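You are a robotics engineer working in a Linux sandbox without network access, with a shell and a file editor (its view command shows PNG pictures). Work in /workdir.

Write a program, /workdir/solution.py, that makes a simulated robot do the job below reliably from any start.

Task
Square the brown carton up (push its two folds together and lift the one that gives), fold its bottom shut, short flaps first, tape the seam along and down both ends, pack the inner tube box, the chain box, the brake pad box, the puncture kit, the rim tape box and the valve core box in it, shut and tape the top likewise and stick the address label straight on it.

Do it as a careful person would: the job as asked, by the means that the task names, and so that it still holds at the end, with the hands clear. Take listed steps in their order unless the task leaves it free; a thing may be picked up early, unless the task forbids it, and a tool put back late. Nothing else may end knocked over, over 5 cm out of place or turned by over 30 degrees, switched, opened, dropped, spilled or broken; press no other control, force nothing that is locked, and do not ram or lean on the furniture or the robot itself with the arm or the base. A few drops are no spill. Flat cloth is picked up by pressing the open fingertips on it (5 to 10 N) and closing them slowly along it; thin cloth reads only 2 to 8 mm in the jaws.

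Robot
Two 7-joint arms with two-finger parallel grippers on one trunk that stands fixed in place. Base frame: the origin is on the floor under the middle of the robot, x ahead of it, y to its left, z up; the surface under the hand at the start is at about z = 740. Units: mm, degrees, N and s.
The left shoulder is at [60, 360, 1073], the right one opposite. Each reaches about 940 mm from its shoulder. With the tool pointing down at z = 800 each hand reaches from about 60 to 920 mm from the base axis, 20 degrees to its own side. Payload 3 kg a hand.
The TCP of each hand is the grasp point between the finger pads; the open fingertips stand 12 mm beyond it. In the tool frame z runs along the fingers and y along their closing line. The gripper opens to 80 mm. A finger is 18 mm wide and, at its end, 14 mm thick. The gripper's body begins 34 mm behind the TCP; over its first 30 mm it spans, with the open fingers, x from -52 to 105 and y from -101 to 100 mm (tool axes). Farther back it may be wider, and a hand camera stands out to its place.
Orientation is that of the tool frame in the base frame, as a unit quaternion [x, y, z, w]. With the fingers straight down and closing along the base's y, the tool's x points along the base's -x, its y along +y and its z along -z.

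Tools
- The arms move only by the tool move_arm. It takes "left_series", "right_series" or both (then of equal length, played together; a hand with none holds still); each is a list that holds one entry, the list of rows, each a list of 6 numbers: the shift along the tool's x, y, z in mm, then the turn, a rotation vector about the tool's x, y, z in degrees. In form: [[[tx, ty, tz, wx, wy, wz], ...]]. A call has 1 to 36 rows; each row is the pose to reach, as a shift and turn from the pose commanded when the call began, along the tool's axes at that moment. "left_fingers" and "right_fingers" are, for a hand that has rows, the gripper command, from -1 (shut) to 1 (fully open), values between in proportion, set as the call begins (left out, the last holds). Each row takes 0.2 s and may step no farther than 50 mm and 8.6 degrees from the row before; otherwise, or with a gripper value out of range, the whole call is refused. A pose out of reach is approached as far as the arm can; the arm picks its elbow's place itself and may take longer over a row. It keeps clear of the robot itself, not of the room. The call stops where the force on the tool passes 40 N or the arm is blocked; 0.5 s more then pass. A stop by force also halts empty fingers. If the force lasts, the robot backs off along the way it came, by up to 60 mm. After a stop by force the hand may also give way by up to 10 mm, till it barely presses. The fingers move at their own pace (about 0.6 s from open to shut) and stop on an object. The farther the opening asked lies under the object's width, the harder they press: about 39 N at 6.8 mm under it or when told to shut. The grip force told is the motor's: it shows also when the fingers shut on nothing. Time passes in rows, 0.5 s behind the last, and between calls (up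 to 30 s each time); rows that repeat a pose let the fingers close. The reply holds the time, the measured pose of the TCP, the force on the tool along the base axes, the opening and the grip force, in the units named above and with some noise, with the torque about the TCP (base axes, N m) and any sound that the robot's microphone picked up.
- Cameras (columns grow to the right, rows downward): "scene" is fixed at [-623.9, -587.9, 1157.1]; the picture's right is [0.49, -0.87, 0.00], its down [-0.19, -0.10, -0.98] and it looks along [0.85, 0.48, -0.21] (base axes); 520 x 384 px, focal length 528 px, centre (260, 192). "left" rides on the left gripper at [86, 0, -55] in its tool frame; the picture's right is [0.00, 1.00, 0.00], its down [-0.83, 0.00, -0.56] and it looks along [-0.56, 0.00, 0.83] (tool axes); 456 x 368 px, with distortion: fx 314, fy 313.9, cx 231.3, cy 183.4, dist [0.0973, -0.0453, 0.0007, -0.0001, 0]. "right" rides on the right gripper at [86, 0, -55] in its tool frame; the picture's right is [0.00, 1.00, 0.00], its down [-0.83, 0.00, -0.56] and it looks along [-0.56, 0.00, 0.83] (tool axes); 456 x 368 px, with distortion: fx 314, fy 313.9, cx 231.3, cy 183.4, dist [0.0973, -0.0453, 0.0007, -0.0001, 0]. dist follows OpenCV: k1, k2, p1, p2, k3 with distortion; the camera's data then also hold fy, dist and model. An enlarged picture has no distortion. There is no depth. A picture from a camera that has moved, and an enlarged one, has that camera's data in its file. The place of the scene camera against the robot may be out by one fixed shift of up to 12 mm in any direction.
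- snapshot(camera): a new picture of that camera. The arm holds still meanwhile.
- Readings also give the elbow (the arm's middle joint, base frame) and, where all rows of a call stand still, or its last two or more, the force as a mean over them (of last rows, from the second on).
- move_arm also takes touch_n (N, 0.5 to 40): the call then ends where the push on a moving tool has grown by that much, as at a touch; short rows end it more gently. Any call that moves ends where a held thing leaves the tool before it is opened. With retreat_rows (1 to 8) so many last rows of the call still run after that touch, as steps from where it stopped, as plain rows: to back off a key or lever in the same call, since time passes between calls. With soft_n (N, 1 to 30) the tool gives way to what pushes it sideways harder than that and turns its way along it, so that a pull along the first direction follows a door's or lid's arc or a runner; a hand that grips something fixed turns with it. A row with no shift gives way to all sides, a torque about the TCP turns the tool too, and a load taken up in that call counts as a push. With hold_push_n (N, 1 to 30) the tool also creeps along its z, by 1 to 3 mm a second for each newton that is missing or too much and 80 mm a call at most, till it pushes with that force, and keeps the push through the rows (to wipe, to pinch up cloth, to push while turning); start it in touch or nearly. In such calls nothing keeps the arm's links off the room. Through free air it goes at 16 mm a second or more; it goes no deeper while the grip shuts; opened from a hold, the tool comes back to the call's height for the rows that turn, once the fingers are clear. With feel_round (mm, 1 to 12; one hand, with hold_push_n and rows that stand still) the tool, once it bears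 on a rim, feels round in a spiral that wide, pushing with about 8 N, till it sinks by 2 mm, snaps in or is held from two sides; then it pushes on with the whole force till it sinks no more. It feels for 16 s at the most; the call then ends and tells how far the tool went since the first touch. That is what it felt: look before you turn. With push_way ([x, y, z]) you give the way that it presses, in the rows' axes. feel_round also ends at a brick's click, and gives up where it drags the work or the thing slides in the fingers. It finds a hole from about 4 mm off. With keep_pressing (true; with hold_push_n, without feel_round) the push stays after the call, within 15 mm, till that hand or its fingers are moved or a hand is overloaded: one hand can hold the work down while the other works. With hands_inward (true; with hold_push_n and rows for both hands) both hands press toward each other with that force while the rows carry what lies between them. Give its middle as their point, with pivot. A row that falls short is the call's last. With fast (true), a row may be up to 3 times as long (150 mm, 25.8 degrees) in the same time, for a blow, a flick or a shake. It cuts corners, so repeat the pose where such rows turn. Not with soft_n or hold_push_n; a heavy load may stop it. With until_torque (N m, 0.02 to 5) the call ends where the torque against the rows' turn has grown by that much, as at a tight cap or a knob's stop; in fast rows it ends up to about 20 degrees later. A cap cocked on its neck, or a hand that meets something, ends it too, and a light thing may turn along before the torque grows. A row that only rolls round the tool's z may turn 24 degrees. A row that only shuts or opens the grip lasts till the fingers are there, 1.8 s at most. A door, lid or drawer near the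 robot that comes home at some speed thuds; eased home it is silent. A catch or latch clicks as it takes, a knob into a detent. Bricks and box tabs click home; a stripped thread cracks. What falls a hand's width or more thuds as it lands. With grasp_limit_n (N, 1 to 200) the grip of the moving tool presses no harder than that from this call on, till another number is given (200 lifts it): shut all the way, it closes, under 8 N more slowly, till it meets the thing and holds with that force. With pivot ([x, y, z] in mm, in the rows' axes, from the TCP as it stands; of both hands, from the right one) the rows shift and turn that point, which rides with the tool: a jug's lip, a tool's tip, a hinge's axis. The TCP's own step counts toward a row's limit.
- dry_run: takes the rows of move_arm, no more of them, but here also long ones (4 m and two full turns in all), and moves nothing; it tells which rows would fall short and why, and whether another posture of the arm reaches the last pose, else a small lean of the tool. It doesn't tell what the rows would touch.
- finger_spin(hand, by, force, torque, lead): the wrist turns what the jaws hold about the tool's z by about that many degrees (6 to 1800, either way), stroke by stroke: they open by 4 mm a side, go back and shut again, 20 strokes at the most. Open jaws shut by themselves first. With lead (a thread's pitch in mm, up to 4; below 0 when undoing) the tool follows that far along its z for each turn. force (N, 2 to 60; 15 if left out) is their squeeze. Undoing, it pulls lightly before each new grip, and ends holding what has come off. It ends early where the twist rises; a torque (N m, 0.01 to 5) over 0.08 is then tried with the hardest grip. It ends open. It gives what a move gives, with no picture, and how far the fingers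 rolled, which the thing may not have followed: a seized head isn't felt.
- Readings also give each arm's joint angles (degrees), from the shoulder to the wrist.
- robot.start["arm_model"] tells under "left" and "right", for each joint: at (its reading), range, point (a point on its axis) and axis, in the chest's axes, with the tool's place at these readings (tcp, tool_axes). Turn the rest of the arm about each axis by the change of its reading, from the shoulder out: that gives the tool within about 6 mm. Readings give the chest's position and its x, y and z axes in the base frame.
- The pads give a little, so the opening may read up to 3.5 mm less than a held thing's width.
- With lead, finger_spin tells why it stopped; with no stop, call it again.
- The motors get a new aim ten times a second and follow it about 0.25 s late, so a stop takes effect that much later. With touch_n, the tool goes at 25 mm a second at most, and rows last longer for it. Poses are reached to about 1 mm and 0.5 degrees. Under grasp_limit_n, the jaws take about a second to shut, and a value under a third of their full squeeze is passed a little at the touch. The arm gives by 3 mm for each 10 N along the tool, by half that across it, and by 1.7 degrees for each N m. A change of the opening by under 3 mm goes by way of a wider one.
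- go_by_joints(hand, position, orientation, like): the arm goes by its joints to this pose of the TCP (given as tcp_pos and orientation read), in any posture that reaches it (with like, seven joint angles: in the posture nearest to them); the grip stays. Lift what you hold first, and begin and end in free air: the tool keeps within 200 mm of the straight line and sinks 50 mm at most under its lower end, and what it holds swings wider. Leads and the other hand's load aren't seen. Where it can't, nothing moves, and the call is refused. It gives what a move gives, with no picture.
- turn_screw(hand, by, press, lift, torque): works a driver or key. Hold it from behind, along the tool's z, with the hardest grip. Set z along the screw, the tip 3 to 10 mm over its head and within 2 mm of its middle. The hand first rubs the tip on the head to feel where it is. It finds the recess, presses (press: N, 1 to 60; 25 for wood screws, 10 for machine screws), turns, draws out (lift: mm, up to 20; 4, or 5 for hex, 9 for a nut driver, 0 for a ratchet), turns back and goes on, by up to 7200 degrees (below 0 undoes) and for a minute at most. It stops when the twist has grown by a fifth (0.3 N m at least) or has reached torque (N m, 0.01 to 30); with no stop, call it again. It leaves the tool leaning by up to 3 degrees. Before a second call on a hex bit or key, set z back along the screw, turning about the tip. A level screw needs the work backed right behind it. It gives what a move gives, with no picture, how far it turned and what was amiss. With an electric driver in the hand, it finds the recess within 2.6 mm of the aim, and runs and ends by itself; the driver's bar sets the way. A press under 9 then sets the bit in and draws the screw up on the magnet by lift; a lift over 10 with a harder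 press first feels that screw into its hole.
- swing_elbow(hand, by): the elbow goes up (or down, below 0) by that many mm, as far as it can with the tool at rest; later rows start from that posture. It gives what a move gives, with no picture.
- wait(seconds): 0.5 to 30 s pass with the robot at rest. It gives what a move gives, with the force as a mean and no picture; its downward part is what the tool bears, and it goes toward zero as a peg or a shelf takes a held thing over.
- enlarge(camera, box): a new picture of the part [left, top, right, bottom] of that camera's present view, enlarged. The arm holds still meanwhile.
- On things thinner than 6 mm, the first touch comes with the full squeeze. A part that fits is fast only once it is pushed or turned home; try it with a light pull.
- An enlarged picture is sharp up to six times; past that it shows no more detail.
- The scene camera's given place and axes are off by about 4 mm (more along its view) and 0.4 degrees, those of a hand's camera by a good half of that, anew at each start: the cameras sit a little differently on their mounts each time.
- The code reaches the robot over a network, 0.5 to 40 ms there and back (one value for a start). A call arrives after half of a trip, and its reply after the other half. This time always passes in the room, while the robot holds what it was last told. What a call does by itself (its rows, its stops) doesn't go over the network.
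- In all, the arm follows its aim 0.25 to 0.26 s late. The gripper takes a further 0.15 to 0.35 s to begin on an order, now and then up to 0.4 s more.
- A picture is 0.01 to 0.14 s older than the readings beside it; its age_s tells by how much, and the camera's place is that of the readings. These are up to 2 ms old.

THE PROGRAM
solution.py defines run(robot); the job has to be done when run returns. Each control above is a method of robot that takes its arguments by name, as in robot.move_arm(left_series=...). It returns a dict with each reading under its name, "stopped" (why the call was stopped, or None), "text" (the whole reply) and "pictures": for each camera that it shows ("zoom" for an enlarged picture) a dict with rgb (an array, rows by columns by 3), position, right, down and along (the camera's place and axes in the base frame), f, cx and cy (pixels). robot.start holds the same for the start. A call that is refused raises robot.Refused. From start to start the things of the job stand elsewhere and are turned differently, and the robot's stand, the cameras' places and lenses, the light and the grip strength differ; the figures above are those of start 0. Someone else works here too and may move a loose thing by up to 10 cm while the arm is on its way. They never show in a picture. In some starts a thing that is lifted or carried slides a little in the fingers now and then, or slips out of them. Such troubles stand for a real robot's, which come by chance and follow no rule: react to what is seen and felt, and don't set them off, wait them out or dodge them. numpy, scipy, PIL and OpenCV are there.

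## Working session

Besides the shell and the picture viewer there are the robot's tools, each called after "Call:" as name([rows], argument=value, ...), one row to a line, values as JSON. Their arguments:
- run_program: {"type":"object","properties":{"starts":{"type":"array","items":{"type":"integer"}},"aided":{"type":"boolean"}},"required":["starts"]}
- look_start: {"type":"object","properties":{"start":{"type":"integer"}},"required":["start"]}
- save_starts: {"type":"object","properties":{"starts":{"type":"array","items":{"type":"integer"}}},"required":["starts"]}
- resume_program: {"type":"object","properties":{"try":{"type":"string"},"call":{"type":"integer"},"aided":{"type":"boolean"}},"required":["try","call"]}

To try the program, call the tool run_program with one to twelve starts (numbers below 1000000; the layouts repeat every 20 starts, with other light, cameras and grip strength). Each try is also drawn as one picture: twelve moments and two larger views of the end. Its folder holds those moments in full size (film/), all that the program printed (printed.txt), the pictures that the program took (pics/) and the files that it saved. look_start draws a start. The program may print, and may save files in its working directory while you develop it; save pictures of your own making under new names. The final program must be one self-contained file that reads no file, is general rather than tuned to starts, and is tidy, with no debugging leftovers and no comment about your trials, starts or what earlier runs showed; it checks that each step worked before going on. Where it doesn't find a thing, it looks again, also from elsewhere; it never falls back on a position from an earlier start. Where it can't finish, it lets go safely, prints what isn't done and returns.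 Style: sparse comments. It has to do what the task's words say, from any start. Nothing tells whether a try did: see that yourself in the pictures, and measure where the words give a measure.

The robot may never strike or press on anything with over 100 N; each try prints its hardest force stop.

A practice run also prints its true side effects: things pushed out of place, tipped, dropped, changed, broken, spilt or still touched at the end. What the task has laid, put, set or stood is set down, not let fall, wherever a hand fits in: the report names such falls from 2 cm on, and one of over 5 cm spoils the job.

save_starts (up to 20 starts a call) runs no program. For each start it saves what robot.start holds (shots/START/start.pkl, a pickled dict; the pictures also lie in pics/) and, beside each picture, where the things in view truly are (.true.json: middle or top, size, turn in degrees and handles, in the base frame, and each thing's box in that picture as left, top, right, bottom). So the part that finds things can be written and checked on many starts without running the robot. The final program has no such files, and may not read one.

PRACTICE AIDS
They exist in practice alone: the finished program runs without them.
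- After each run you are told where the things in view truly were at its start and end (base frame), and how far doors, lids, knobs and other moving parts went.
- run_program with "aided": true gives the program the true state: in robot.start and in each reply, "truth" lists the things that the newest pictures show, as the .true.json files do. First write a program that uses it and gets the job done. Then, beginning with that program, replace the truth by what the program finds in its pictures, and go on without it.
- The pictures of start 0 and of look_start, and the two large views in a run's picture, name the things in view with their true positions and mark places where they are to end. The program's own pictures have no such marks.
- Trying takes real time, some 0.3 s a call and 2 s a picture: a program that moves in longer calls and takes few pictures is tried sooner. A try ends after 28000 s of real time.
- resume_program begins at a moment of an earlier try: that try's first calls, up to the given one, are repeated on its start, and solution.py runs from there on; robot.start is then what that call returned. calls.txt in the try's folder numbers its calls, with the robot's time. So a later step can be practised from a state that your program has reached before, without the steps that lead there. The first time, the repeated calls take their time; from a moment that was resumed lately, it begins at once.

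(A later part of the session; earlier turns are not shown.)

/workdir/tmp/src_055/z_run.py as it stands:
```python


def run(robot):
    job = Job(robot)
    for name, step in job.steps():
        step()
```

```bash
cd /workdir; ls; wc -l src/*.py; cat src/a_geom.py src/b_arm.py
```

```text
dev
pics
runs
shots
solution.py
src
start0
tmp
  136 src/a_geom.py
  281 src/b_arm.py
  218 src/c_vision.py
  175 src/d_things.py
  168 src/e_poses.py
  603 src/f_job.py
   12 src/z_run.py
 1593 total
"""Squares, packs, tapes and labels a carton with two arms, guided by the hand cameras."""
import contextlib
import functools
import itertools

import cv2
import numpy as np
from scipy.spatial.transform import Rotation

TABLE = 740.0
HANDS = ('left', 'right')
X, Y, Z = np.eye(3)


class Failed(Exception):
    """A step did not work; the text says what went wrong."""


class Short(Failed):
    """An arm does not reach a pose."""


class Dropped(Failed):
    """A thing has slipped out of the fingers."""


# ---------------------------------------------------------------- geometry
# A pose is a pair (position, rotation matrix); angles are in degrees.

def vec(*v):
    return np.array(v, float)


def unit(v):
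    return v / np.linalg.norm(v)


def sin(a):
    return np.sin(np.radians(a))


def cos(a):
    return np.cos(np.radians(a))


def wrap(a, period=360):
    return (a + period / 2) % period - period / 2


def heading(a):
    return vec(cos(a), sin(a), 0)


def bearing(v):
    return np.degrees(np.arctan2(v[1], v[0]))


def skew(a):
    return np.array([[0, -a[2], a[1]], [a[2], 0, -a[0]], [-a[1], a[0], 0]])


def rot(axis, a):
    k = skew(axis)
    return np.eye(3) + sin(a) * k + (1 - cos(a)) * k @ k


def angle(R):
    return np.degrees(np.arccos(np.clip((np.trace(R) - 1) / 2, -1, 1)))


def frame(z, x):
    z = unit(z)
    x = unit(x - z * (x @ z))
    return np.column_stack([x, skew(z) @ x, z])


def lean(out, a):
    """Tool pointing down with its camera toward `out` and its wrist leaning that way by `a`."""
    return frame(-Z * cos(a) - out * sin(a), out * cos(a) - Z * sin(a))


def spot(x, y, yaw, z=TABLE):
    return vec(x, y, z), rot(Z, yaw)


def mul(a, b):
    return a[0] + a[1] @ b[0], a[1] @ b[1]


def inv(a):
    return -a[1].T @ a[0], a[1].T


def apply(pose, points):
    return pose[0] + np.asarray(points, float) @ pose[1].T


def shift(pose, d):
    return pose[0] + d, pose[1]


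def up(pose, d):
    return shift(pose, d * Z)


def at_height(pose, z):
    return up(pose, z - pose[0][2])


def between(a, b, k):
    turn = Rotation.from_matrix(a[1].T @ b[1]).as_rotvec()
    return a[0] + (b[0] - a[0]) * k, a[1] @ Rotation.from_rotvec(k * turn).as_matrix()


def touch(p, R, at=(0, 0, 12)):
    """The pose that puts the tool's point `at` on p."""
    return p - R @ vec(*at), R


def rest(R, y0, y1, p, n):
    """The pose in which the fingertips between tool y0 and y1 lie on the plane (p, n), over p."""
    tips = np.array([(x, y, 12) for x in (-9, 9) for y in (y0, y1)]) @ R.T
    mid = tips.mean(0)
    return p - mid + n * (mid @ n - (tips @ n).min()), R


def block(xs, ys, zs):
    return np.array(list(itertools.product(xs, ys, zs)), float)


def disc(x, y, r, zs):
    return np.array([(x + r * cos(a), y + r * sin(a), z) for a in range(0, 360, 15) for z in zs])


DOWN = lean(-X, 0)


# ---------------------------------------------------------------- arms and room

def solid(pose, xs, ys, zs, radius=0):
    """A box in the frame `pose`, widened in x and y by `radius` with round corners."""
    low, high = np.array([xs, ys, zs], float).T
    return mul(pose, ((low + high) / 2, np.eye(3))), (high - low) / 2, radius


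def clearance(points, solids):
    """The least distance from the points to the solids, negative inside, 60 at most."""
    least = 60.0
    for (centre, R), half, radius in solids:
        q = np.abs((points - centre) @ R) - half
        q = q[(q < least + radius).all(1)]
        if len(q):
            flat = np.hypot(*np.maximum(q[:, :2], 0).T) + np.minimum(q[:, :2].max(1), 0) - radius
            d = np.hypot(np.maximum(flat, 0), np.maximum(q[:, 2], 0)) + np.minimum(np.maximum(flat, q[:, 2]), 0)
            least = min(least, d.min())
    return least


def crowding(points, solids, want=15):
    return max(0.0, want - clearance(points, solids)) ** 2 * 45 / want ** 2


def wire(corners, step=11):
    """Points along all lines between the corners."""
    lines = [np.linspace(a, b, int(np.linalg.norm(a - b) / step) + 2) for a, b in itertools.combinations(corners, 2)]
    points = np.vstack(lines)
    return points[np.unique(np.round(points / step), axis=0, return_index=True)[1]]


WRIST = vec(0, 0, -207)
HAND_PARTS = (np.vstack([block((-22, 22), (-101, 101), (-34,)), block((-30, 30), (-101, 101), (-64, -98))]),
              block((-52, -30), (-22, 22), (-38, -78)),
              np.vstack([block((x,), (-15, 15), (z,)) for x, z in ((89, -51), (105, -64), (70, -58), (90, -85), (30, -73))]),
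              disc(0, 0, 50, (-105, -150, -200))[::2])
HAND_POINTS = np.vstack([*HAND_PARTS, *(wire(part, 14) for part in HAND_PARTS[:3])])


def hand_points(pose, gap):
    fingers = [(x, s * (gap / 2 + y), z) for s in (1, -1) for x in (-9, 0, 9)
               for y, z in ((0, 12), (14, 12), (15, 0), (19, -11), (24, -22))]
    return apply(pose, np.vstack([HAND_POINTS, fingers]))


def choose(options, troubles):
    """Of (cost, option) pairs, the total and option with the least cost plus the sum of troubles(option)."""
    best = np.inf, None
    for cost, option in sorted(options, key=lambda pair: pair[0]):
        if cost >= best[0]:
            break
        for more in troubles(option):
            cost += more
            if cost >= best[0]:
                break
        else:
            best = cost, option
    return best


class Arm:
    """The kinematics of one arm, for many poses at once."""

    def __init__(self, start, hand):
        model, chest = start['arm_model'][hand], vec(*start['chest position'])
        self.at = vec(*model['at'])
        self.low, self.high = np.array(model['range'], float).T
        self.points = np.array(model['point']) + chest
        self.axes = np.array([unit(vec(*a)) for a in model['axis']])
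        tool = np.array(model['tool_axes'], float)
        self.tool = vec(*model['tcp']) + chest, frame(tool[2], tool[0])
        self.shoulder, self.sense = self.points[0], np.sign(self.axes[0][2])

    def forward(self, q):
        R, t, points, axes = np.tile(np.eye(3), (len(q), 1, 1)), np.zeros((len(q), 3)), [], []
        for point, axis, a in zip(self.points, self.axes, (q - self.at).T):
            points.append(R @ point + t)
            axes.append(R @ axis)
            R = R @ rot(axis, a[:, None, None])
            t = points[-1] - R @ point
        return R @ self.tool[0] + t, R @ self.tool[1], np.stack(points, 1), np.stack(axes, 1)

    def cramped(self, pose):
        """How far the pose has to move ahead for the wrist to keep its distance from the shoulder."""
        x, y, z = apply(pose, WRIST) - self.shoulder
        return max(0, np.sqrt(max(0, 330 ** 2 - y ** 2 - z ** 2)) - x)

    def split(self, pose):
        """The pose as the arm's bearing, a tilt from the vertical and a twist within the last joint's range."""
        z = pose[1][:, 2]
        towards = bearing(apply(pose, WRIST) - self.shoulder)
        tilt = vec(z[1], -z[0], 0) / np.sinc(np.arccos(np.clip(-z[2], -1, 1)) / np.pi)
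        twist = bearing(Rotation.from_rotvec(-tilt).apply(-pose[1][:, 0]))
        middle = towards + 45 * self.sense
        return towards, tilt, middle + wrap(twist - middle)

    def descend(self, poses, seeds):
        """Joint angles for the poses near the seeds, and the strain: zero with room to spare, more near a limit."""
        q = np.clip(np.array(seeds, float), self.low + 1, self.high - 1)
        goal, turn = np.array([p for p, _ in poses]), np.array([R for _, R in poses])
        for k in range(26):
            p, R, points, axes = self.forward(q)
            error = np.hstack([(goal - p) / 300, Rotation.from_matrix(turn @ R.transpose(0, 2, 1)).as_rotvec()])
            J = np.concatenate([np.cross(axes, p[:, None] - points) / 300, axes], 2).transpose(0, 2, 1)
            back = J.transpose(0, 2, 1) @ np.linalg.inv(J @ J.transpose(0, 2, 1) + 1e-3 * np.eye(6))
            u = (2 * q - self.low - self.high) / (self.high - self.low)
            ease = (-0.2 * u ** 5 * (k < 20))[..., None]
            step = (back @ (error[..., None] - J @ ease) + ease)[..., 0]
            step *= 0.35 / np.maximum(np.abs(step).max(1, keepdims=True), 0.35)
            q = np.clip(q + np.degrees(step), self.low + 1, self.high - 1)
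        spare = np.column_stack([q - self.low, self.high - q, (q[:, 3] - 35) / 2, (q[:, 5] + 10) / 2]).min(1)
        return q, np.maximum(10 - spare, 0) ** 2 / 3 + 8 * np.maximum(300 * np.linalg.norm(error, axis=1) - 1, 0)

    def solve(self, poses):
        """Joint angles and strain for each pose, with the elbow up where that will do and else swung aside."""
        seeds = np.array([(self.sense * b, 0, 0, 120, 0, 60, self.sense * (b - t)) for b, _, t in map(self.split, poses)])
        q, strain = self.descend(poses, seeds)
        hard = np.flatnonzero(strain > 6)
        if len(hard):
            swing = vec(0, -55, 0, 35, 0, -20, 0) + self.sense * vec(90, 0, -100, 0, -60, 0, 10)
            other, more = self.descend([poses[i] for i in hard], seeds[hard] + swing)
            better = more + 6 < strain[hard]
            q[hard[better]], strain[hard[better]] = other[better], more[better] + 6
        return q, strain

    def strain(self, poses):
        return self.solve(poses)[1]


class Robot:
    """Moves the hands along poses in the base frame and takes pictures."""

    def __init__(self, robot):
        self.robot, self.reply = robot, robot.start
        self.arm = {h: Arm(robot.start, h) for h in HANDS}
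        self.aim = {h: self.pose(h) for h in HANDS}
        self.above = TABLE + 130
        self.stuck = set()

    def pose(self, hand):
        return vec(*self.reply[hand + '_tcp_pos']), Rotation.from_quat(self.reply[hand + '_orientation']).as_matrix()

    def force(self, hand):
        return vec(*self.reply[hand + '_ft_force'])

    def gap(self, hand):
        return self.reply[hand + '_finger_gap']

    def heard(self, sound):
        return any(sound in line for line in self.reply['text'].splitlines() if line.startswith('heard'))

    def series(self, hand, poses):
        local = [mul(inv(self.aim[hand]), pose) for pose in poses]
        return [[np.r_[p, Rotation.from_matrix(R).as_rotvec(degrees=True)].tolist() for p, R in local]]

    def settle(self, hand):
        """Takes the hand's aim from where it stands, allowing for how the arm gives under load."""
        (p, R), force = self.pose(hand), self.force(hand)
        self.aim[hand] = p - R @ (R.T @ force * (0.15, 0.15, 0.3)) * (np.linalg.norm(force) > 2), R

    def move(self, left=None, right=None, gaps=None, step=40, turn=7.5, hold=0, **options):
        """Moves the hands together through a pose or a list of poses.

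        gaps: the opening of both moving hands, or a dict by hand."""
        ways = {h: w if isinstance(w, list) else [w] for h, w in zip(HANDS, (left, right)) if w is not None}
        if not isinstance(gaps, dict):
            gaps = {} if gaps is None else dict.fromkeys(ways, gaps)
        ways = {h: [self.aim[h]] + ways.get(h, [self.aim[h]]) for h in {**ways, **gaps}}
        rows = {h: [] for h in ways}
        for i in range(max(map(len, ways.values())) - 1):
            legs = {h: (w[min(i, len(w) - 1)], w[min(i + 1, len(w) - 1)]) for h, w in ways.items()}
            n = int(max(max(np.linalg.norm(b[0] - a[0]) / step, angle(a[1].T @ b[1]) / turn)
                        for a, b in legs.values()) + 0.999) or int(i == 0)
            for h, (a, b) in legs.items():
                rows[h] += [between(a, b, (k + 1) / n) for k in range(n)]
        rows = {h: r + r[-1:] * hold for h, r in rows.items()}
        while any(rows.values()):
            n = min([k for h, r in rows.items() for k, (_, R) in enumerate(r) if angle(self.aim[h][1].T @ R) > 170] + [36])
            call = {h + '_fingers': float(np.clip(gap / 40 - 1, -1, 1)) for h, gap in gaps.items()}
            for h, r in rows.items():
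                call[h + '_series'] = self.series(h, r[:n])
                self.aim[h], rows[h] = r[:n][-1], r[n:]
            self.reply = self.robot.move_arm(**call, **options)
            short = [h for h in rows if np.linalg.norm(self.pose(h)[0] - self.aim[h][0]) > 14
                     or angle(self.pose(h)[1].T @ self.aim[h][1]) > 6]
            if self.reply['stopped'] or short:
                for h in HANDS if self.reply['stopped'] else short:
                    self.settle(h)
                if not self.reply['stopped']:
                    self.stuck.update(short)
                    raise Short(f'the {short[0]} hand fell short of a pose')
                if 'touch_n' in options and 'left the tool' not in self.reply['stopped']:
                    return
                self.check()

    def check(self):
        if self.reply['stopped']:
            raise (Dropped if 'left the tool' in self.reply['stopped'] else Failed)(self.reply['stopped'])

    def go(self, hand, pose, seed=None):
        """Goes to a pose by the joints, into the posture that the arm's model picks or the one nearest to a seed."""
        q = (self.arm[hand].solve([pose]) if seed is None else self.arm[hand].descend([pose], [seed]))[0][0]
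        try:
            self.reply = self.robot.go_by_joints(hand=hand, position=pose[0].tolist(), like=q.tolist(),
                                                 orientation=Rotation.from_matrix(pose[1]).as_quat().tolist())
        except self.robot.Refused as refusal:
            raise Short(str(refusal))
        self.settle(hand)
        self.stuck.discard(hand)
        self.check()

    def raise_elbow(self, hand):
        """Undoes the sideways drift that an elbow gathers over many moves."""
        if abs(self.reply[hand + '_joint angles'][2]) > 22:
            with contextlib.suppress(self.robot.Refused):
                self.reply = self.robot.swing_elbow(hand=hand, by=300)
            self.settle(hand)

    def lifted(self, pose, more=0):
        return up(pose, max(0, self.above + more - hand_points(pose, 80)[:, 2].min()))

    def prepare(self, ways):
        """Changes the posture of an arm, in free air, that has fallen short or would fall short of its poses."""
        text = self.robot.dry_run(**{hand + '_series': self.series(hand, poses) for hand, poses in ways.items()})['text']
        for hand, poses in ways.items():
            if hand in self.stuck or f'{hand} hand would fall short' in text:
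                q, strain = self.arm[hand].solve(poses)
                with contextlib.suppress(Short):
                    self.move(**{hand: self.lifted(self.aim[hand], 30)})
                    self.go(hand, self.aim[hand], q[strain.argmax()])

    def routes(self, goals):
        """By hand, poses on the way to its goal that keep every part of it over the level `above`."""
        ways = {}
        for hand, goal in goals.items():
            ends = [np.r_[pose[0], tilt, twist] for pose in (self.aim[hand], goal) for _, tilt, twist in [self.arm[hand].split(pose)]]
            ways[hand] = [self.lifted((v[:3], Rotation.from_rotvec(v[3:6]).as_matrix() @ rot(Z, v[6]) @ DOWN))
                          for v in np.linspace(*ends, 4)]
        if len(ways) == 2 and max(angle(way[0][1].T @ way[-1][1]) for way in ways.values()) > 20:
            # The hands turn only while they are well apart.
            apart = [(apply(a, -70 * Z) - apply(b, -70 * Z)) * (1, 1, 0) for a, b in zip(*ways.values())]
            push = [unit(d) * max(0, 320 - np.linalg.norm(d)) / 2 for d in apart]
            ways = {hand: [way[0], *(shift(pose, side * d) for pose, d in zip(way, push)), way[-1]]
                    for (hand, way), side in zip(ways.items(), (1, -1))}
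        for k in range(1, len(ways[hand]) - 1):
            ahead = max(self.arm[hand].cramped(way[k]) for hand, way in ways.items())
            for way in ways.values():
                way[k] = shift(way[k], ahead * X)
        return ways

    def travel(self, left=None, right=None, gaps=None, then=None):
        """Moves the hands through free air: up, across and down.

        then: by hand, equally many poses that have to be reached afterwards."""
        goals = {hand: goal for hand, goal in zip(HANDS, (left, right)) if goal is not None}
        for hand in goals:
            self.settle(hand)
        if any(np.hypot(*(goal[0] - self.aim[hand][0])[:2]) > 25 or angle(self.aim[hand][1].T @ goal[1]) > 10
               for hand, goal in goals.items()):
            ways = self.routes(goals)
            try:
                self.move(**ways, gaps=gaps, step=48, turn=8.4)
            except Short:
                for hand, way in ways.items():
                    self.go(hand, up(way[-2], 60), self.arm[hand].solve(way[-1:])[0][0])
                self.move(**{hand: way[-1] for hand, way in ways.items()}, gaps=gaps)
            gaps = None
        if then:
            self.prepare({hand: [goals[hand], *poses] for hand, poses in then.items()})
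        if gaps is not None or any(np.linalg.norm(goal[0] - self.aim[hand][0]) > 0.5 for hand, goal in goals.items()):
            self.move(**goals, gaps=gaps)

    def look(self, hand):
        picture = self.robot.snapshot(camera=hand)['pictures'][hand]
        other = HANDS[hand == 'left']
        tool, gap = self.pose(other), self.gap(other)
        hidden = [apply(tool, part * 1.1) for part in (*HAND_PARTS, block((-12, 12), (-gap / 2 - 20, gap / 2 + 20), (-34, 14)))]
        return View(picture, self.pose(hand), self.gap(hand), hidden)
```

```bash
cd /workdir; cat src/e_poses.py src/z_run.py
```

```text
# ---------------------------------------------------------------- hand poses in the carton's frame
# side is 1 for the left hand and -1 for the right one; press is how far the aim lies inside the card.

TUBE_STANDING = vec(0, 78.5, 126.5), rot(Z, -90) @ rot(Y, 90)
TUBE_GRIP, END_GRIP = 104, 100
GUN_GRIP = vec(-184, 33, 2), DOWN
GUN_WEIGHT, GUN_MIDDLE = 4.2 * Z, vec(68, 19, 0)
GUN_PICK = GUN_GRIP[0], rot(X, -8) @ DOWN
PARKED = {'left': (vec(430, 400, 1080), DOWN), 'right': (vec(430, -400, 1080), DOWN)}
LABEL_GRIP_SEED = -34, 8, 2, 161, 80, 56, -31
PACKING = {  # place of the box's underside, roll and pitch there, pitch and offset of the grasp
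    'puncture kit': ((-52, -32, 8), 18, 8, -4, 24),
    'rim tape box': ((-56, 36, 8), 22, 16, 18, -12),
    'valve core box': ((49, 39, 8), 20, 16, 18, -12),
    'brake pad box': ((50, -31, 8), 18, 8, 2, 25),
    'inner tube box': ((3, 0, 4), 0, 8, 8, 0),
    'chain box': ((3, 0, 46), 0, 4, 4, 0),
}


def on_fold(side, x, twist, opening, tip, hinge, press, dz=0):
    """On a fold of the flat carton, opened by `opening`, its lower long wall tipped by `tip` about y = hinge."""
    if side > 0:
        p = vec(x, hinge + 220 * cos(tip) + 3.5 * sin(min(opening, 90)) - press, 2.5 + 220 * sin(tip) + dz)
        return touch(p, lean(Y, np.clip(opening - tip - 48, 0, 70)), (-9, 0, 12))
    p = vec(x, hinge - 150 * cos(opening - tip) + press, 4.4 + 150 * sin(opening - tip) + dz)
    twist *= np.interp(opening, (25, 60), (1, 0))
    return touch(p, rot(X, 9 + tip) @ rot(Z, twist) @ DOWN, (-9 * np.clip(twist / 5, -1, 1), -40, 12))


def squaring(slide):
    """The arguments of on_fold while the carton is opened, pressed past square and let down; its hinge slides."""
    opening = [(a, np.interp(a, (35, 60, 80, 100, 130, 160), (0, 17, 28, 35, 42, 40)),
                -110 - slide * np.interp(a, (0, 40, 100, 130), (0, 0.23, 0.73, 0.91)),
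                np.interp(a, (8, 20, 60, 90), (7, 3.5, 2, 1))) for a in (4, 6, 8, 11, 14, 17, *range(20, 131, 5), 134)]
    return opening, [(a, tip, -110 - slide * (1.18 - a / 500), 1)
                     for a, tip in ((140, 34), (130, 28), (120, 21), (110, 14), (101, 8))]


def on_tube(side, press, rolls):
    return touch(vec(0, side * (113.5 - press), TUBE_GRIP), rot(Y, rolls[side < 0]) @ lean(side * Y, 48), (-9, 0, 12))


def on_end(side, press, height, tilt):
    edge = -9 if tilt < 90 else 9
    return touch(vec(side * (113.5 - press), 0, height - edge), lean(side * X, tilt), (edge, 0, 12))


def on_short(side, rim, a, off=0, away=0):
    """One finger on the outer face of a short flap that is folded inward by a."""
    hinge, out, along, face = flap_frame('short', side, rim, a)
    tilt = np.interp(a, (130, 170), (15, 5))
    R = frame(-Z * cos(tilt) - out * sin(tilt), Y)
    if a < 0:
        return touch(hinge + 72 * along + (1 + off) * face + away * out, R, (0, -side * 58, -10))
    p = hinge + np.interp(a, (0, 30, 110, 150), (50, 42, 42, 33)) * along + (1 + off) * face + away * out
    return rest(R, -side * 40, -side * 54, p, face)


def on_long(side, rim, a, off=0, away=0):
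    """Both fingers on the outer face of a long flap that is folded inward by a."""
    hinge, out, along, face = flap_frame('long', side, rim, a)
    if a < -28:
        return touch(hinge + 76 * along + (3.5 + off) * face + away * out, lean(out, 28), (-9, 0, -18))
    return rest(lean(out, 28), -30, 30, hinge + 45 * along + (3.5 + off) * face + away * out, face)


def in_flap(side, kind, a, off=0):
    """Both fingers on the inner face of a top flap that is bent outward by a."""
    hinge, out, along, face = flap_frame(kind, side, RIM_UPRIGHT, -a)
    return rest(lean(out, np.interp(a, (0, 40), (27, 15))), -27, 27, hinge + (HINGE[kind][3] - 20) * along - off * face, -face)


def on_shorts(dz):
    return rest(lean(Y, 8), -40, 40, vec(0, 48, RIM_UPRIGHT - 0.5 + dz), Z)


def on_seam(rim, dz):
    return touch(vec(-60, 0, rim + 3.5 + dz), lean(X, 0))


def beside_seam(rim, dz):
    return rest(lean(Y, 45), -30, 30, vec(20, 58, rim + 3.5 + dz), Z)


def taping(rim, x, z, tilt):
    """The hand that holds the gun's roller at x along the seam and z over the rim, its handle tilted ahead."""
    ahead, behind = X * sin(tilt) - Z * cos(tilt), X * cos(tilt) + Z * sin(tilt)
    return mul((vec(x, 0, rim + z), np.column_stack([ahead, behind, np.cross(ahead, behind)])), GUN_GRIP)


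def on_label(p, curl=52):
    """The fingers at the label's free end, coming from its right side, the end bent up by `curl`."""
    closing, along = vec(sin(curl), 0, cos(curl)), vec(-cos(curl), 0, sin(curl))
    return touch(vec(*p), frame(Y - along, Y + along))


def box_grasp(name, size):
    pitch, offset = PACKING[name][3:]
    offset = np.clip(offset, 12 - size[0] / 2, size[0] / 2 - 12)
    return touch(vec(0, offset, size[2] / 2 - 12), lean(Y, -pitch))


def box_release(name, size):
    """The hand that sets a box down in the carton, tilted so that the hand's body stays over the opening."""
    (x, y, z), roll, pitch = PACKING[name][:3]
    grasp = box_grasp(name, size)
    R = rot(Y, -roll * np.sign(x)) @ lean(Y, -pitch) @ grasp[1].T
    return mul((vec(x, y, z + np.abs(R[2]) @ (size[1], size[0], size[2]) / 2), R), grasp)


def flipping(start, end, k):
    """The carton's pose and the hands' tilt when the share k of the turn from bottom up to upright is done."""
    level = between(start, end, k)
    R = level[1] @ rot(X, 180 * k)
    return (level[0] + 190 * Z - R[:, 2] * END_GRIP, R), np.interp(k, (0, 0.35, 0.7, 1), (54, 90, 90, 116))


def both(pose, *cases):
    """The poses of the left and of the right hand for each case."""
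    return [[pose(side, *case) for case in cases] for side in (1, -1)]


def joined(*works):
    return [sum(poses, []) for poses in zip(*works)]


def carried(hands, *cartons):
    return [[mul(carton, pose) for carton in cartons for pose in poses] for poses in hands]


class Roller:
    """Guides the tape gun's roller over the carton by feel. Places and forces are (x, z), as in `taping`."""

    def __init__(self, bot, carton, rim):
        self.bot, self.carton, self.rim = bot, carton, rim
        self.at, self.tilt, self.push, self.normal = vec(0, 0), 0, vec(0, 0), 0

    def go(self, x, z, tilt, step=6, turn=7.5):
        bot, self.at, self.tilt = self.bot, vec(x, z), tilt
        bot.move(right=mul(self.carton, taping(self.rim, x, z, tilt)), step=step, turn=turn, hold=1)
        axes = mul(bot.pose('right'), inv(GUN_GRIP))[1]
        ahead = (bot.force('right') + GUN_WEIGHT) @ axes[:, 0]
        # Across the handle, the torque tells the force better than the force reading does.
        torque = 1000 * vec(*bot.reply['right_torque']) + np.cross(axes @ GUN_MIDDLE, GUN_WEIGHT)
        behind = (GUN_GRIP[0][1] * ahead - torque @ axes[:, 2]) / GUN_GRIP[0][0]
        self.push = (axes @ (ahead, behind, 0) @ self.carton[1])[::2]

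    def advance(self, length, want, tilt=None, **pace):
        """One step along the surface, pressing more or less so that the push nears `want`."""
        out = vec(cos(self.normal), sin(self.normal))
        give = 0.3 + cos(self.normal - self.tilt) ** 2
        at = self.at + length * vec(-out[1], out[0]) + np.clip((self.push @ out - want) * give, -3, 6) * out
        self.go(*at, self.tilt if tilt is None else tilt, **pace)

    def follow(self, normals, length, want, until):
        """Rolls on over a surface whose normal lies between the two angles."""
        for _ in range(32):
            if until(*self.at):
                return
            turn = wrap(bearing(self.push) + 8 - self.normal) if np.linalg.norm(self.push) > 1.5 else 30
            self.normal = np.clip(self.normal + np.clip(turn, -40, 30), *normals)
            self.advance(length, want)
            if self.bot.gap('right') > 28:
                break
        raise Failed('the roller does not follow the carton')


def run(robot):
    job = Job(robot)
    steps = job.steps()
    for done, (name, step) in enumerate(steps):
        try:
            job.attempt(name, step)
        except Failed as trouble:
            print(f'Stopped, because {trouble}. Not done:', '; '.join(name for name, _ in steps[done:]))
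            return
    print('The carton is packed, taped and labelled.')
```

```bash
cd /workdir; sed -n 1,310p src/f_job.py
```

```text
# ---------------------------------------------------------------- the job

SURVEY = (((440, 330), (440, -300)), ((680, 330), (680, -300)), ((680, 20), None), ((440, 20), None))
SPLAYED, SHUT = -66, 64
FOOT = wire(block((-113.5, 113.5), (-78.5, 78.5), (10,)), 14)


def place_of(pose):
    return vec(*pose[0][:2], bearing(pose[1][:, 0]))


def box_solid(p):
    return solid(spot(*p[:3]), (-p[3] / 2, p[3] / 2), (-p[4] / 2, p[4] / 2), (0, p[5]))


def gun_grasp(p):
    return mul(spot(*p, GUN_Z), GUN_PICK)


class Job:
    """What is known about the bench, and the steps. Each step looks before it acts and may be run again."""

    def __init__(self, robot):
        self.bot = Robot(robot)
        self.flat = self.tube = self.carton = self.gun = self.label = self.leaflet = self.edge = None
        self.rim, self.flaps = RIM_BOTTOM_UP, vec(0, 0, 0, 0)
        self.goods, self.fallen = {}, set()
        self.gun_home = None
        self.clamped, self.held = False, {}  # held: by hand, the pose and opening with which its load is put back

    # ---- looking

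    def scan(self, offset=(0, 0)):
        views = []
        for targets in SURVEY:
            poses = {hand: camera_pose(vec(*np.add(xy, offset), TABLE), -X, 14 + (xy[0] - 440) / 22, 495)
                     for hand, xy in zip(HANDS, targets) if xy}
            self.bot.travel(**poses, gaps=80)
            views += [self.bot.look(hand) for hand in poses]
        return views

    def seek(self, what, finder, *sources):
        """What the finder makes of the first set of views in which it finds the thing."""
        for source in sources:
            found = finder(source())
            if found is not None:
                return found
        raise Failed(f'the {what} is not to be seen')

    def look_around(self, pose, height, turn=0, distance=430):
        """Pictures from both hands, one on each side of something of that height."""
        poses = [camera_pose(up(pose, height / 2)[0], side * heading(90 + turn), 36, distance) for side in (1, -1)]
        self.bot.travel(*poses, gaps=80)
        for hand in HANDS:
            self.bot.raise_elbow(hand)
        return [self.bot.look(hand) for hand in HANDS]

    def around(self, pose, height):
        return [functools.partial(self.look_around, pose, height, *case) for case in ((0, 430), (-25, 480), (20, 480))]

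    def see_carton(self):
        p = self.seek('carton', lambda views: find_carton(views, self.rim, place_of(self.carton), self.flaps),
                      *self.around(self.carton, self.rim + 40))
        self.carton, self.shear, self.flaps = spot(*p[:3]), p[3], p[4:]

    def is_free(self, p, name):
        """Whether a box could stand at p, given the other things on the bench."""
        return (p[0] > self.edge - 20 and np.linalg.norm(p[:2] - self.flat[0][:2]) < 620
                and clearance(vec(*p[:2], TABLE + 10)[None], self.solids(name, carton=True)) > 4)

    def close_in(self, what, hand, place, finder, grasp, height, gap):
        """Hovers over a loose thing until it is seen where it was expected, and returns its place."""
        def hover(dz, opening):
            pose = grasp(place)
            over = up(pose, dz)
            while clearance(hand_points(over, opening), self.solids(what, carton=True)) < 0:
                over = up(over, 40)
            self.bot.travel(**{hand: over}, gaps=opening, then={hand: [pose]})
            return [self.bot.look(hand)]
        for _ in range(4):
            before, place = place, self.seek(what, lambda views: finder(views, place),
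                                             lambda: hover(height, gap), lambda: hover(300, 80), self.scan)
            if np.linalg.norm(place[:2] - before[:2]) < 15:
                return place
        raise Failed(f'the {what} is not seen twice in one place')

    def survey(self):
        scans = [functools.cache(functools.partial(self.scan, offset)) for offset in ((0, 0), (-70, 90), (60, -70))]
        self.edge = find_edge(scans[0]())
        self.flat = spot(*self.seek('flat carton', find_flat, *scans))
        self.gun = self.seek('tape gun', find_gun, *scans)
        self.label = self.seek('address label', find_label, *scans)
        self.leaflet = find_leaflet(scans[0](), self.flat[0][:2] + (290, -40))
        self.goods = {}
        for name in sorted(GOODS, key=lambda name: (GOODS[name][1] is None, -GOODS[name][0][0])):
            self.goods[name] = self.seek(name, lambda views: find_box(views, name, lambda p: self.is_free(p, name)), *scans)

    # ---- planning

    def solids(self, but=None, carton=False):
        """The things that stand on the bench."""
        gun = spot(*self.gun, GUN_Z)
        found = [box_solid(p) for name, p in self.goods.items() if name != but]
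        found.append(solid(spot(*self.label), (-57, 85), (-60, 60), (0, 75)))
        if but != 'tape gun':
            found += [solid(gun, (-295, -163), (19, 41), (-30, 13)), solid(gun, (-70, 14), (-14, 22), (-30, 28)),
                      solid(gun, (-175, -60), (15, 75), (-30, -26)), solid(gun, (-105, -105), (57, 57), (-30, 28), 52.5)]
        if self.leaflet is not None:
            found.append(solid(mul(spot(*self.leaflet), (0 * Z, rot(Y, 36))), (0, 200), (-230, 230), (0, 330)))
        if carton and self.carton is None:
            found.append(solid(self.flat, (-127, 127), (-260, 110), (0, 20)))
        elif carton:
            found.append(solid(self.carton, (-114, 114), (-79, 79), (0, self.rim)))
            for (kind, side), a in zip(FLAPS, self.flaps):
                hinge, out, along, face = flap_frame(kind, side, self.rim, a)
                half = 108 if kind == 'long' else 73
                flap = mul(self.carton, (hinge, np.column_stack([np.cross(along, face), along, face])))
                found.append(solid(flap, (-half, half), (0, 76), (0, 4)))
        return found

    def plan(self, now, yaws, work, more=lambda place: 0):
        """A free place for the standing carton, near `now`, at which the hands can reach the poses of `work`."""
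        solids = self.solids()
        places = [spot(x, y, yaw) for x in np.arange(max(self.edge + 60, 380), 640, 24) for y in range(-120, 201, 24) for yaw in yaws]
        places = [(0.01 * np.linalg.norm(place[0] - now[0]) + crowding(apply(place, FOOT), solids, 20)
                   + max(0, self.edge + 5 - apply(place, FOOT)[:, 0].min()) / 6 + more(place), place) for place in places]
        places = sorted(places, key=lambda pair: pair[0])[:300]
        strain = sum(self.bot.arm[hand].strain([mul(place, pose) for _, place in places for pose in poses])
                     .reshape(len(places), -1).max(1) for hand, poses in zip(HANDS, work))
        points = np.vstack([hand_points(pose, 80) for poses in work for pose in poses])
        options = [(cost + extra, place) for (cost, place), extra in zip(places, strain)]
        return choose(options, lambda place: [crowding(apply(place, points), solids)])[1]

    def station(self):
        """The place at which the long flaps are folded and the seam is taped."""
        rim = self.rim
        work = joined(both(on_end, (-20, rim - 27, 15)), both(on_long, (rim, min(self.flaps[2:]), 0, 30), (rim, 90)),
                      [[on_seam(rim, 0), beside_seam(rim, 0)],
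                       [taping(rim, *case) for case in ((150, 30, 0), (140, -52, 0), (-127, -60, 56), (-160, 83, 20))]])
        hand = hand_points(gun_grasp(self.gun), 55)
        gun = apply(mul(taping(rim, 145, -52, 0), inv(GUN_GRIP)), np.vstack([disc(0, 0, 15, (-28, 28)), disc(-105, 57, 53, (-28, 28))]))
        solids = self.solids()

        def more(place):
            return (crowding(hand, [solid(place, (-114, 114), (-79, 79), (0, rim + 60))], 20) + crowding(apply(place, gun), solids)
                    + abs(bearing(place[1][:, 0]) - 36) / 8)
        return self.plan(self.carton, range(18, 55, 6), work, more)

    # ---- taking and leaving things

    def clamp(self, carton, grip, later, hands=HANDS, gap=80, want=11):
        """Takes the carton between both hands with grip(side, press), and returns their poses in its frame."""
        def at(press):
            return dict(zip(hands, carried(both(grip, (press,)), carton)))
        self.bot.travel(**{hand: poses[0] for hand, poses in at(-18).items()}, gaps=gap,
                        then=dict(zip(hands, carried(both(grip, (2,)), carton, *later))))
        across, press = unit(grip(1, 0)[0] - grip(-1, 0)[0]) @ carton[1].T, 2
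        while press < 16:
            self.bot.move(**at(press), step=8, hold=2)
            force = (self.bot.force(hands[0]) - self.bot.force(hands[1])) @ across / 2
            if force > want:
                self.clamped = True
                return both(grip, (press,))
            press += (want + 2.5 - force) / 3.2
        raise Failed('the hands do not get hold of the carton')

    def set_down(self, place, held, clear, hands=HANDS):
        self.bot.move(**dict(zip(hands, carried(held, up(place, 7)))), step=20)
        self.bot.move(**dict(zip(hands, carried(held, place))), step=3, hold=1)
        self.clamped = False
        self.bot.move(**dict(zip(hands, carried(clear, place))), step=7)

    def carry(self, goal):
        def grip(side, press):
            return on_end(side, press, self.rim - 27, 15)
        way = [between(self.carton, goal, k) for k in np.linspace(0, 1, 8)]
        lift = 7 if clearance(np.vstack([apply(place, FOOT) for place in way]), self.solids()) > 8 else 68
        held = self.clamp(self.carton, grip, [up(way[4], lift), goal])
        self.bot.move(*carried(held, *(up(place, lift) for place in way)), step=20)
        self.carton = goal
        self.set_down(goal, held, both(grip, (-20,)))

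    def sweep(self, pose, cases, **options):
        self.bot.move(*carried(both(pose, *cases), self.carton), **options)

    def start_at(self, pose, first, last, gap):
        begins, ends = zip(*carried(both(pose, first, last), self.carton))
        self.bot.travel(*begins, gaps=gap, then={hand: [end] for hand, end in zip(HANDS, ends)})

    def pick(self, what, hand, grasp, width, opening):
        bot = self.bot
        bot.travel(**{hand: up(grasp, 45)}, gaps=opening)
        bot.move(**{hand: grasp}, step=12)
        bot.move(gaps={hand: 0}, hold=5)
        if abs(bot.gap(hand) - width) > 4.5:
            bot.move(gaps={hand: opening}, hold=3)
            raise Failed(f'the {what} is not in the hand')
        self.held[hand] = grasp, opening

    def put(self, hand, pose, opening, leeway=np.inf):
        """Lowers what the hand holds until it touches, and leaves it there."""
        bot = self.bot
        bot.travel(**{hand: up(pose, 28)}, then={hand: [pose]})
        bot.move(**{hand: up(pose, -10)}, step=4, touch_n=3.5)
        if bot.pose(hand)[0][2] - pose[0][2] > leeway:
            raise Failed('something is in the way')
        bot.move(gaps={hand: opening}, hold=3)
        del self.held[hand]
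        bot.move(**{hand: up(bot.aim[hand], 110)}, step=30)

    def let_go(self):
        """Sets down what the hands hold and draws them back from the work."""
        bot = self.bot
        for hand in HANDS:
            bot.settle(hand)
        if self.clamped:
            self.clamped = False
            bot.move(*(up(bot.aim[hand], -200) for hand in HANDS), step=5, touch_n=6)
            apart = 22 * unit(bot.aim['left'][0] - bot.aim['right'][0])
            bot.move(shift(bot.aim['left'], apart), shift(bot.aim['right'], -apart), step=8)
        back = [shift(pose, -20 * pose[1][:, 2] * (hand not in self.held)) for hand, pose in bot.aim.items()]
        levels = bot.above + 40, bot.above + (200 if 'right' in self.held else 40)
        for hand, pose, z in zip(HANDS[::-1], back[::-1], levels[::-1]):
            with contextlib.suppress(Short):
                bot.move(**{hand: [pose, at_height(pose, max(pose[0][2], z))]}, step=20)
        if 'left' in self.held:
            self.put('left', *self.held['left'])
        if 'right' in self.held:
            self.put_gun_back()

    # ---- the steps

    def hands_at(self, carton):
        """The hands that take the +y and the -y side of the flat or lying carton."""
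        return HANDS if carton[1][1, 1] > -0.4 else HANDS[::-1]

    def plan_clamp(self, tube):
        """The cost and the rolls of the two hands for taking the lying carton by its ends."""
        solids, plans = self.solids(), []
        for hand, side in zip(self.hands_at(tube), (1, -1)):
            def troubles(roll):
                pose = mul(tube, on_tube(side, -18, (roll, roll)))
                yield crowding(hand_points(pose, 72), solids)
                yield self.bot.arm[hand].strain([pose])[0]
            plans.append(choose([(abs(roll + 35) / 6, roll) for roll in (-35, -25, -15, -45)], troubles))
        costs, rolls = zip(*plans)
        return sum(costs), rolls

    def square(self):
        """Pushes the two folds together, lifts the one that gives, and presses past square so that it stays."""
        if self.tube is not None:
            p = find_tube(self.look_around(self.tube, 157), place_of(self.tube))
            if p is not None and abs(p[3]) < 35:
                self.tube, self.shear = spot(*p[:3]), p[3]
                return
            self.tube = None
        p = self.seek('flat carton', lambda views: find_flat(views, self.flat[0][:2]),
                      *self.around(mul(self.flat, (-75 * Y, np.eye(3))), 0), self.scan)
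        self.flat = flat = spot(*p)
        bot, hands, solids = self.bot, self.hands_at(flat), self.solids()

        def crowded(touches):
            return [crowding(hand_points(mul(flat, on_fold(side, *touches, 2, 0, -110, -6)), gap), solids, 10) * weight
                    for side, gap, weight in ((1, 40, 0.1), (-1, 80, 0.4))]
        touches = choose([(abs(x + 10) / 30 + abs(twist) / 15, (x, twist))
                          for x in range(-42, 43, 12) for twist in range(-60, 61, 20)], crowded)[1]

        def cramped(slide):
            yield crowding(hand_points(mul(flat, on_fold(1, *touches, 92, 5, -110 - slide, -10)), 40), solids)
            yield self.plan_clamp(mul(flat, (-slide * Y, np.eye(3))))[0]
        slide = choose([(abs(slide - 90) / 30, slide) for slide in (70, 90, 110, 130, 150)], cramped)[1]
        opening, lowering = squaring(slide)

        def folds(*cases):
            return dict(zip(hands, carried(both(on_fold, *((*touches, *case) for case in cases)), flat)))
        # Coming from over the carton, the fingers can't land on something that lies beside a fold.
        bot.travel(**{hand: poses[0] for hand, poses in folds((2, 0, -110, 12, 60)).items()},
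                   gaps=dict(zip(hands, (40, 80))), then=folds(*opening[::7]))
        seen, share = fit([(v, v.card, flat_model) for v in map(bot.look, HANDS)], p, (15, 15, 10))
        if share < 0.3 or np.linalg.norm(seen[:2] - p[:2]) > 12:
            raise Failed('the flat carton has been moved')
        bot.move(**folds((2, 0, -110, 12, 14), (2, 0, -110, -7, 14), (2, 0, -110, -7, 8)), step=12)
        bot.move(**folds((2, 0, -110, -7)), step=4, hold=1)
        bot.move(**folds((2, 0, -110, 7)), step=2, hold=2)
        if min(side * bot.force(hand) @ flat[1][:, 1] for hand, side in zip(hands, (1, -1))) < 4:
            raise Failed('the fingers do not bear on the two folds')
        self.tube, bot.above = mul(flat, (-slide * Y, np.eye(3))), TABLE + 190
        bot.move(**folds(*opening), step=10, hold=2)
        bot.move(**folds(*lowering), step=10, hold=2)
        plus, minus = folds((92, 5, -110 - slide, -10), (92, 5, -110 - slide, -12, 8), (92, 5, -110 - slide, -70, 50)).values()
        bot.move(**dict(zip(hands, (plus[0], minus[1]))), step=4)
        bot.move(**dict(zip(hands, (up(plus[0], 100), minus[2]))))
        self.see_tube()
        if abs(self.shear) > 35:
            raise Failed('the carton does not stay open')

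    def see_tube(self):
        p = self.seek('squared carton', lambda views: find_tube(views, place_of(self.tube)), *self.around(self.tube, 157))
        self.tube, self.shear = spot(*p[:3]), p[3]

    def stand_up(self):
        """Stands the tube on its top flaps."""
        if self.carton is not None:
            return
        tube = mul(self.tube, (TUBE_GRIP * sin(self.shear) * Y, np.eye(3)))
        hands, rolls = self.hands_at(tube), self.plan_clamp(tube)[1]
        order = 1 if hands == HANDS else -1
        standing = mul((0 * Z, rot(Z, 90 - 90 * order)), TUBE_STANDING)
```

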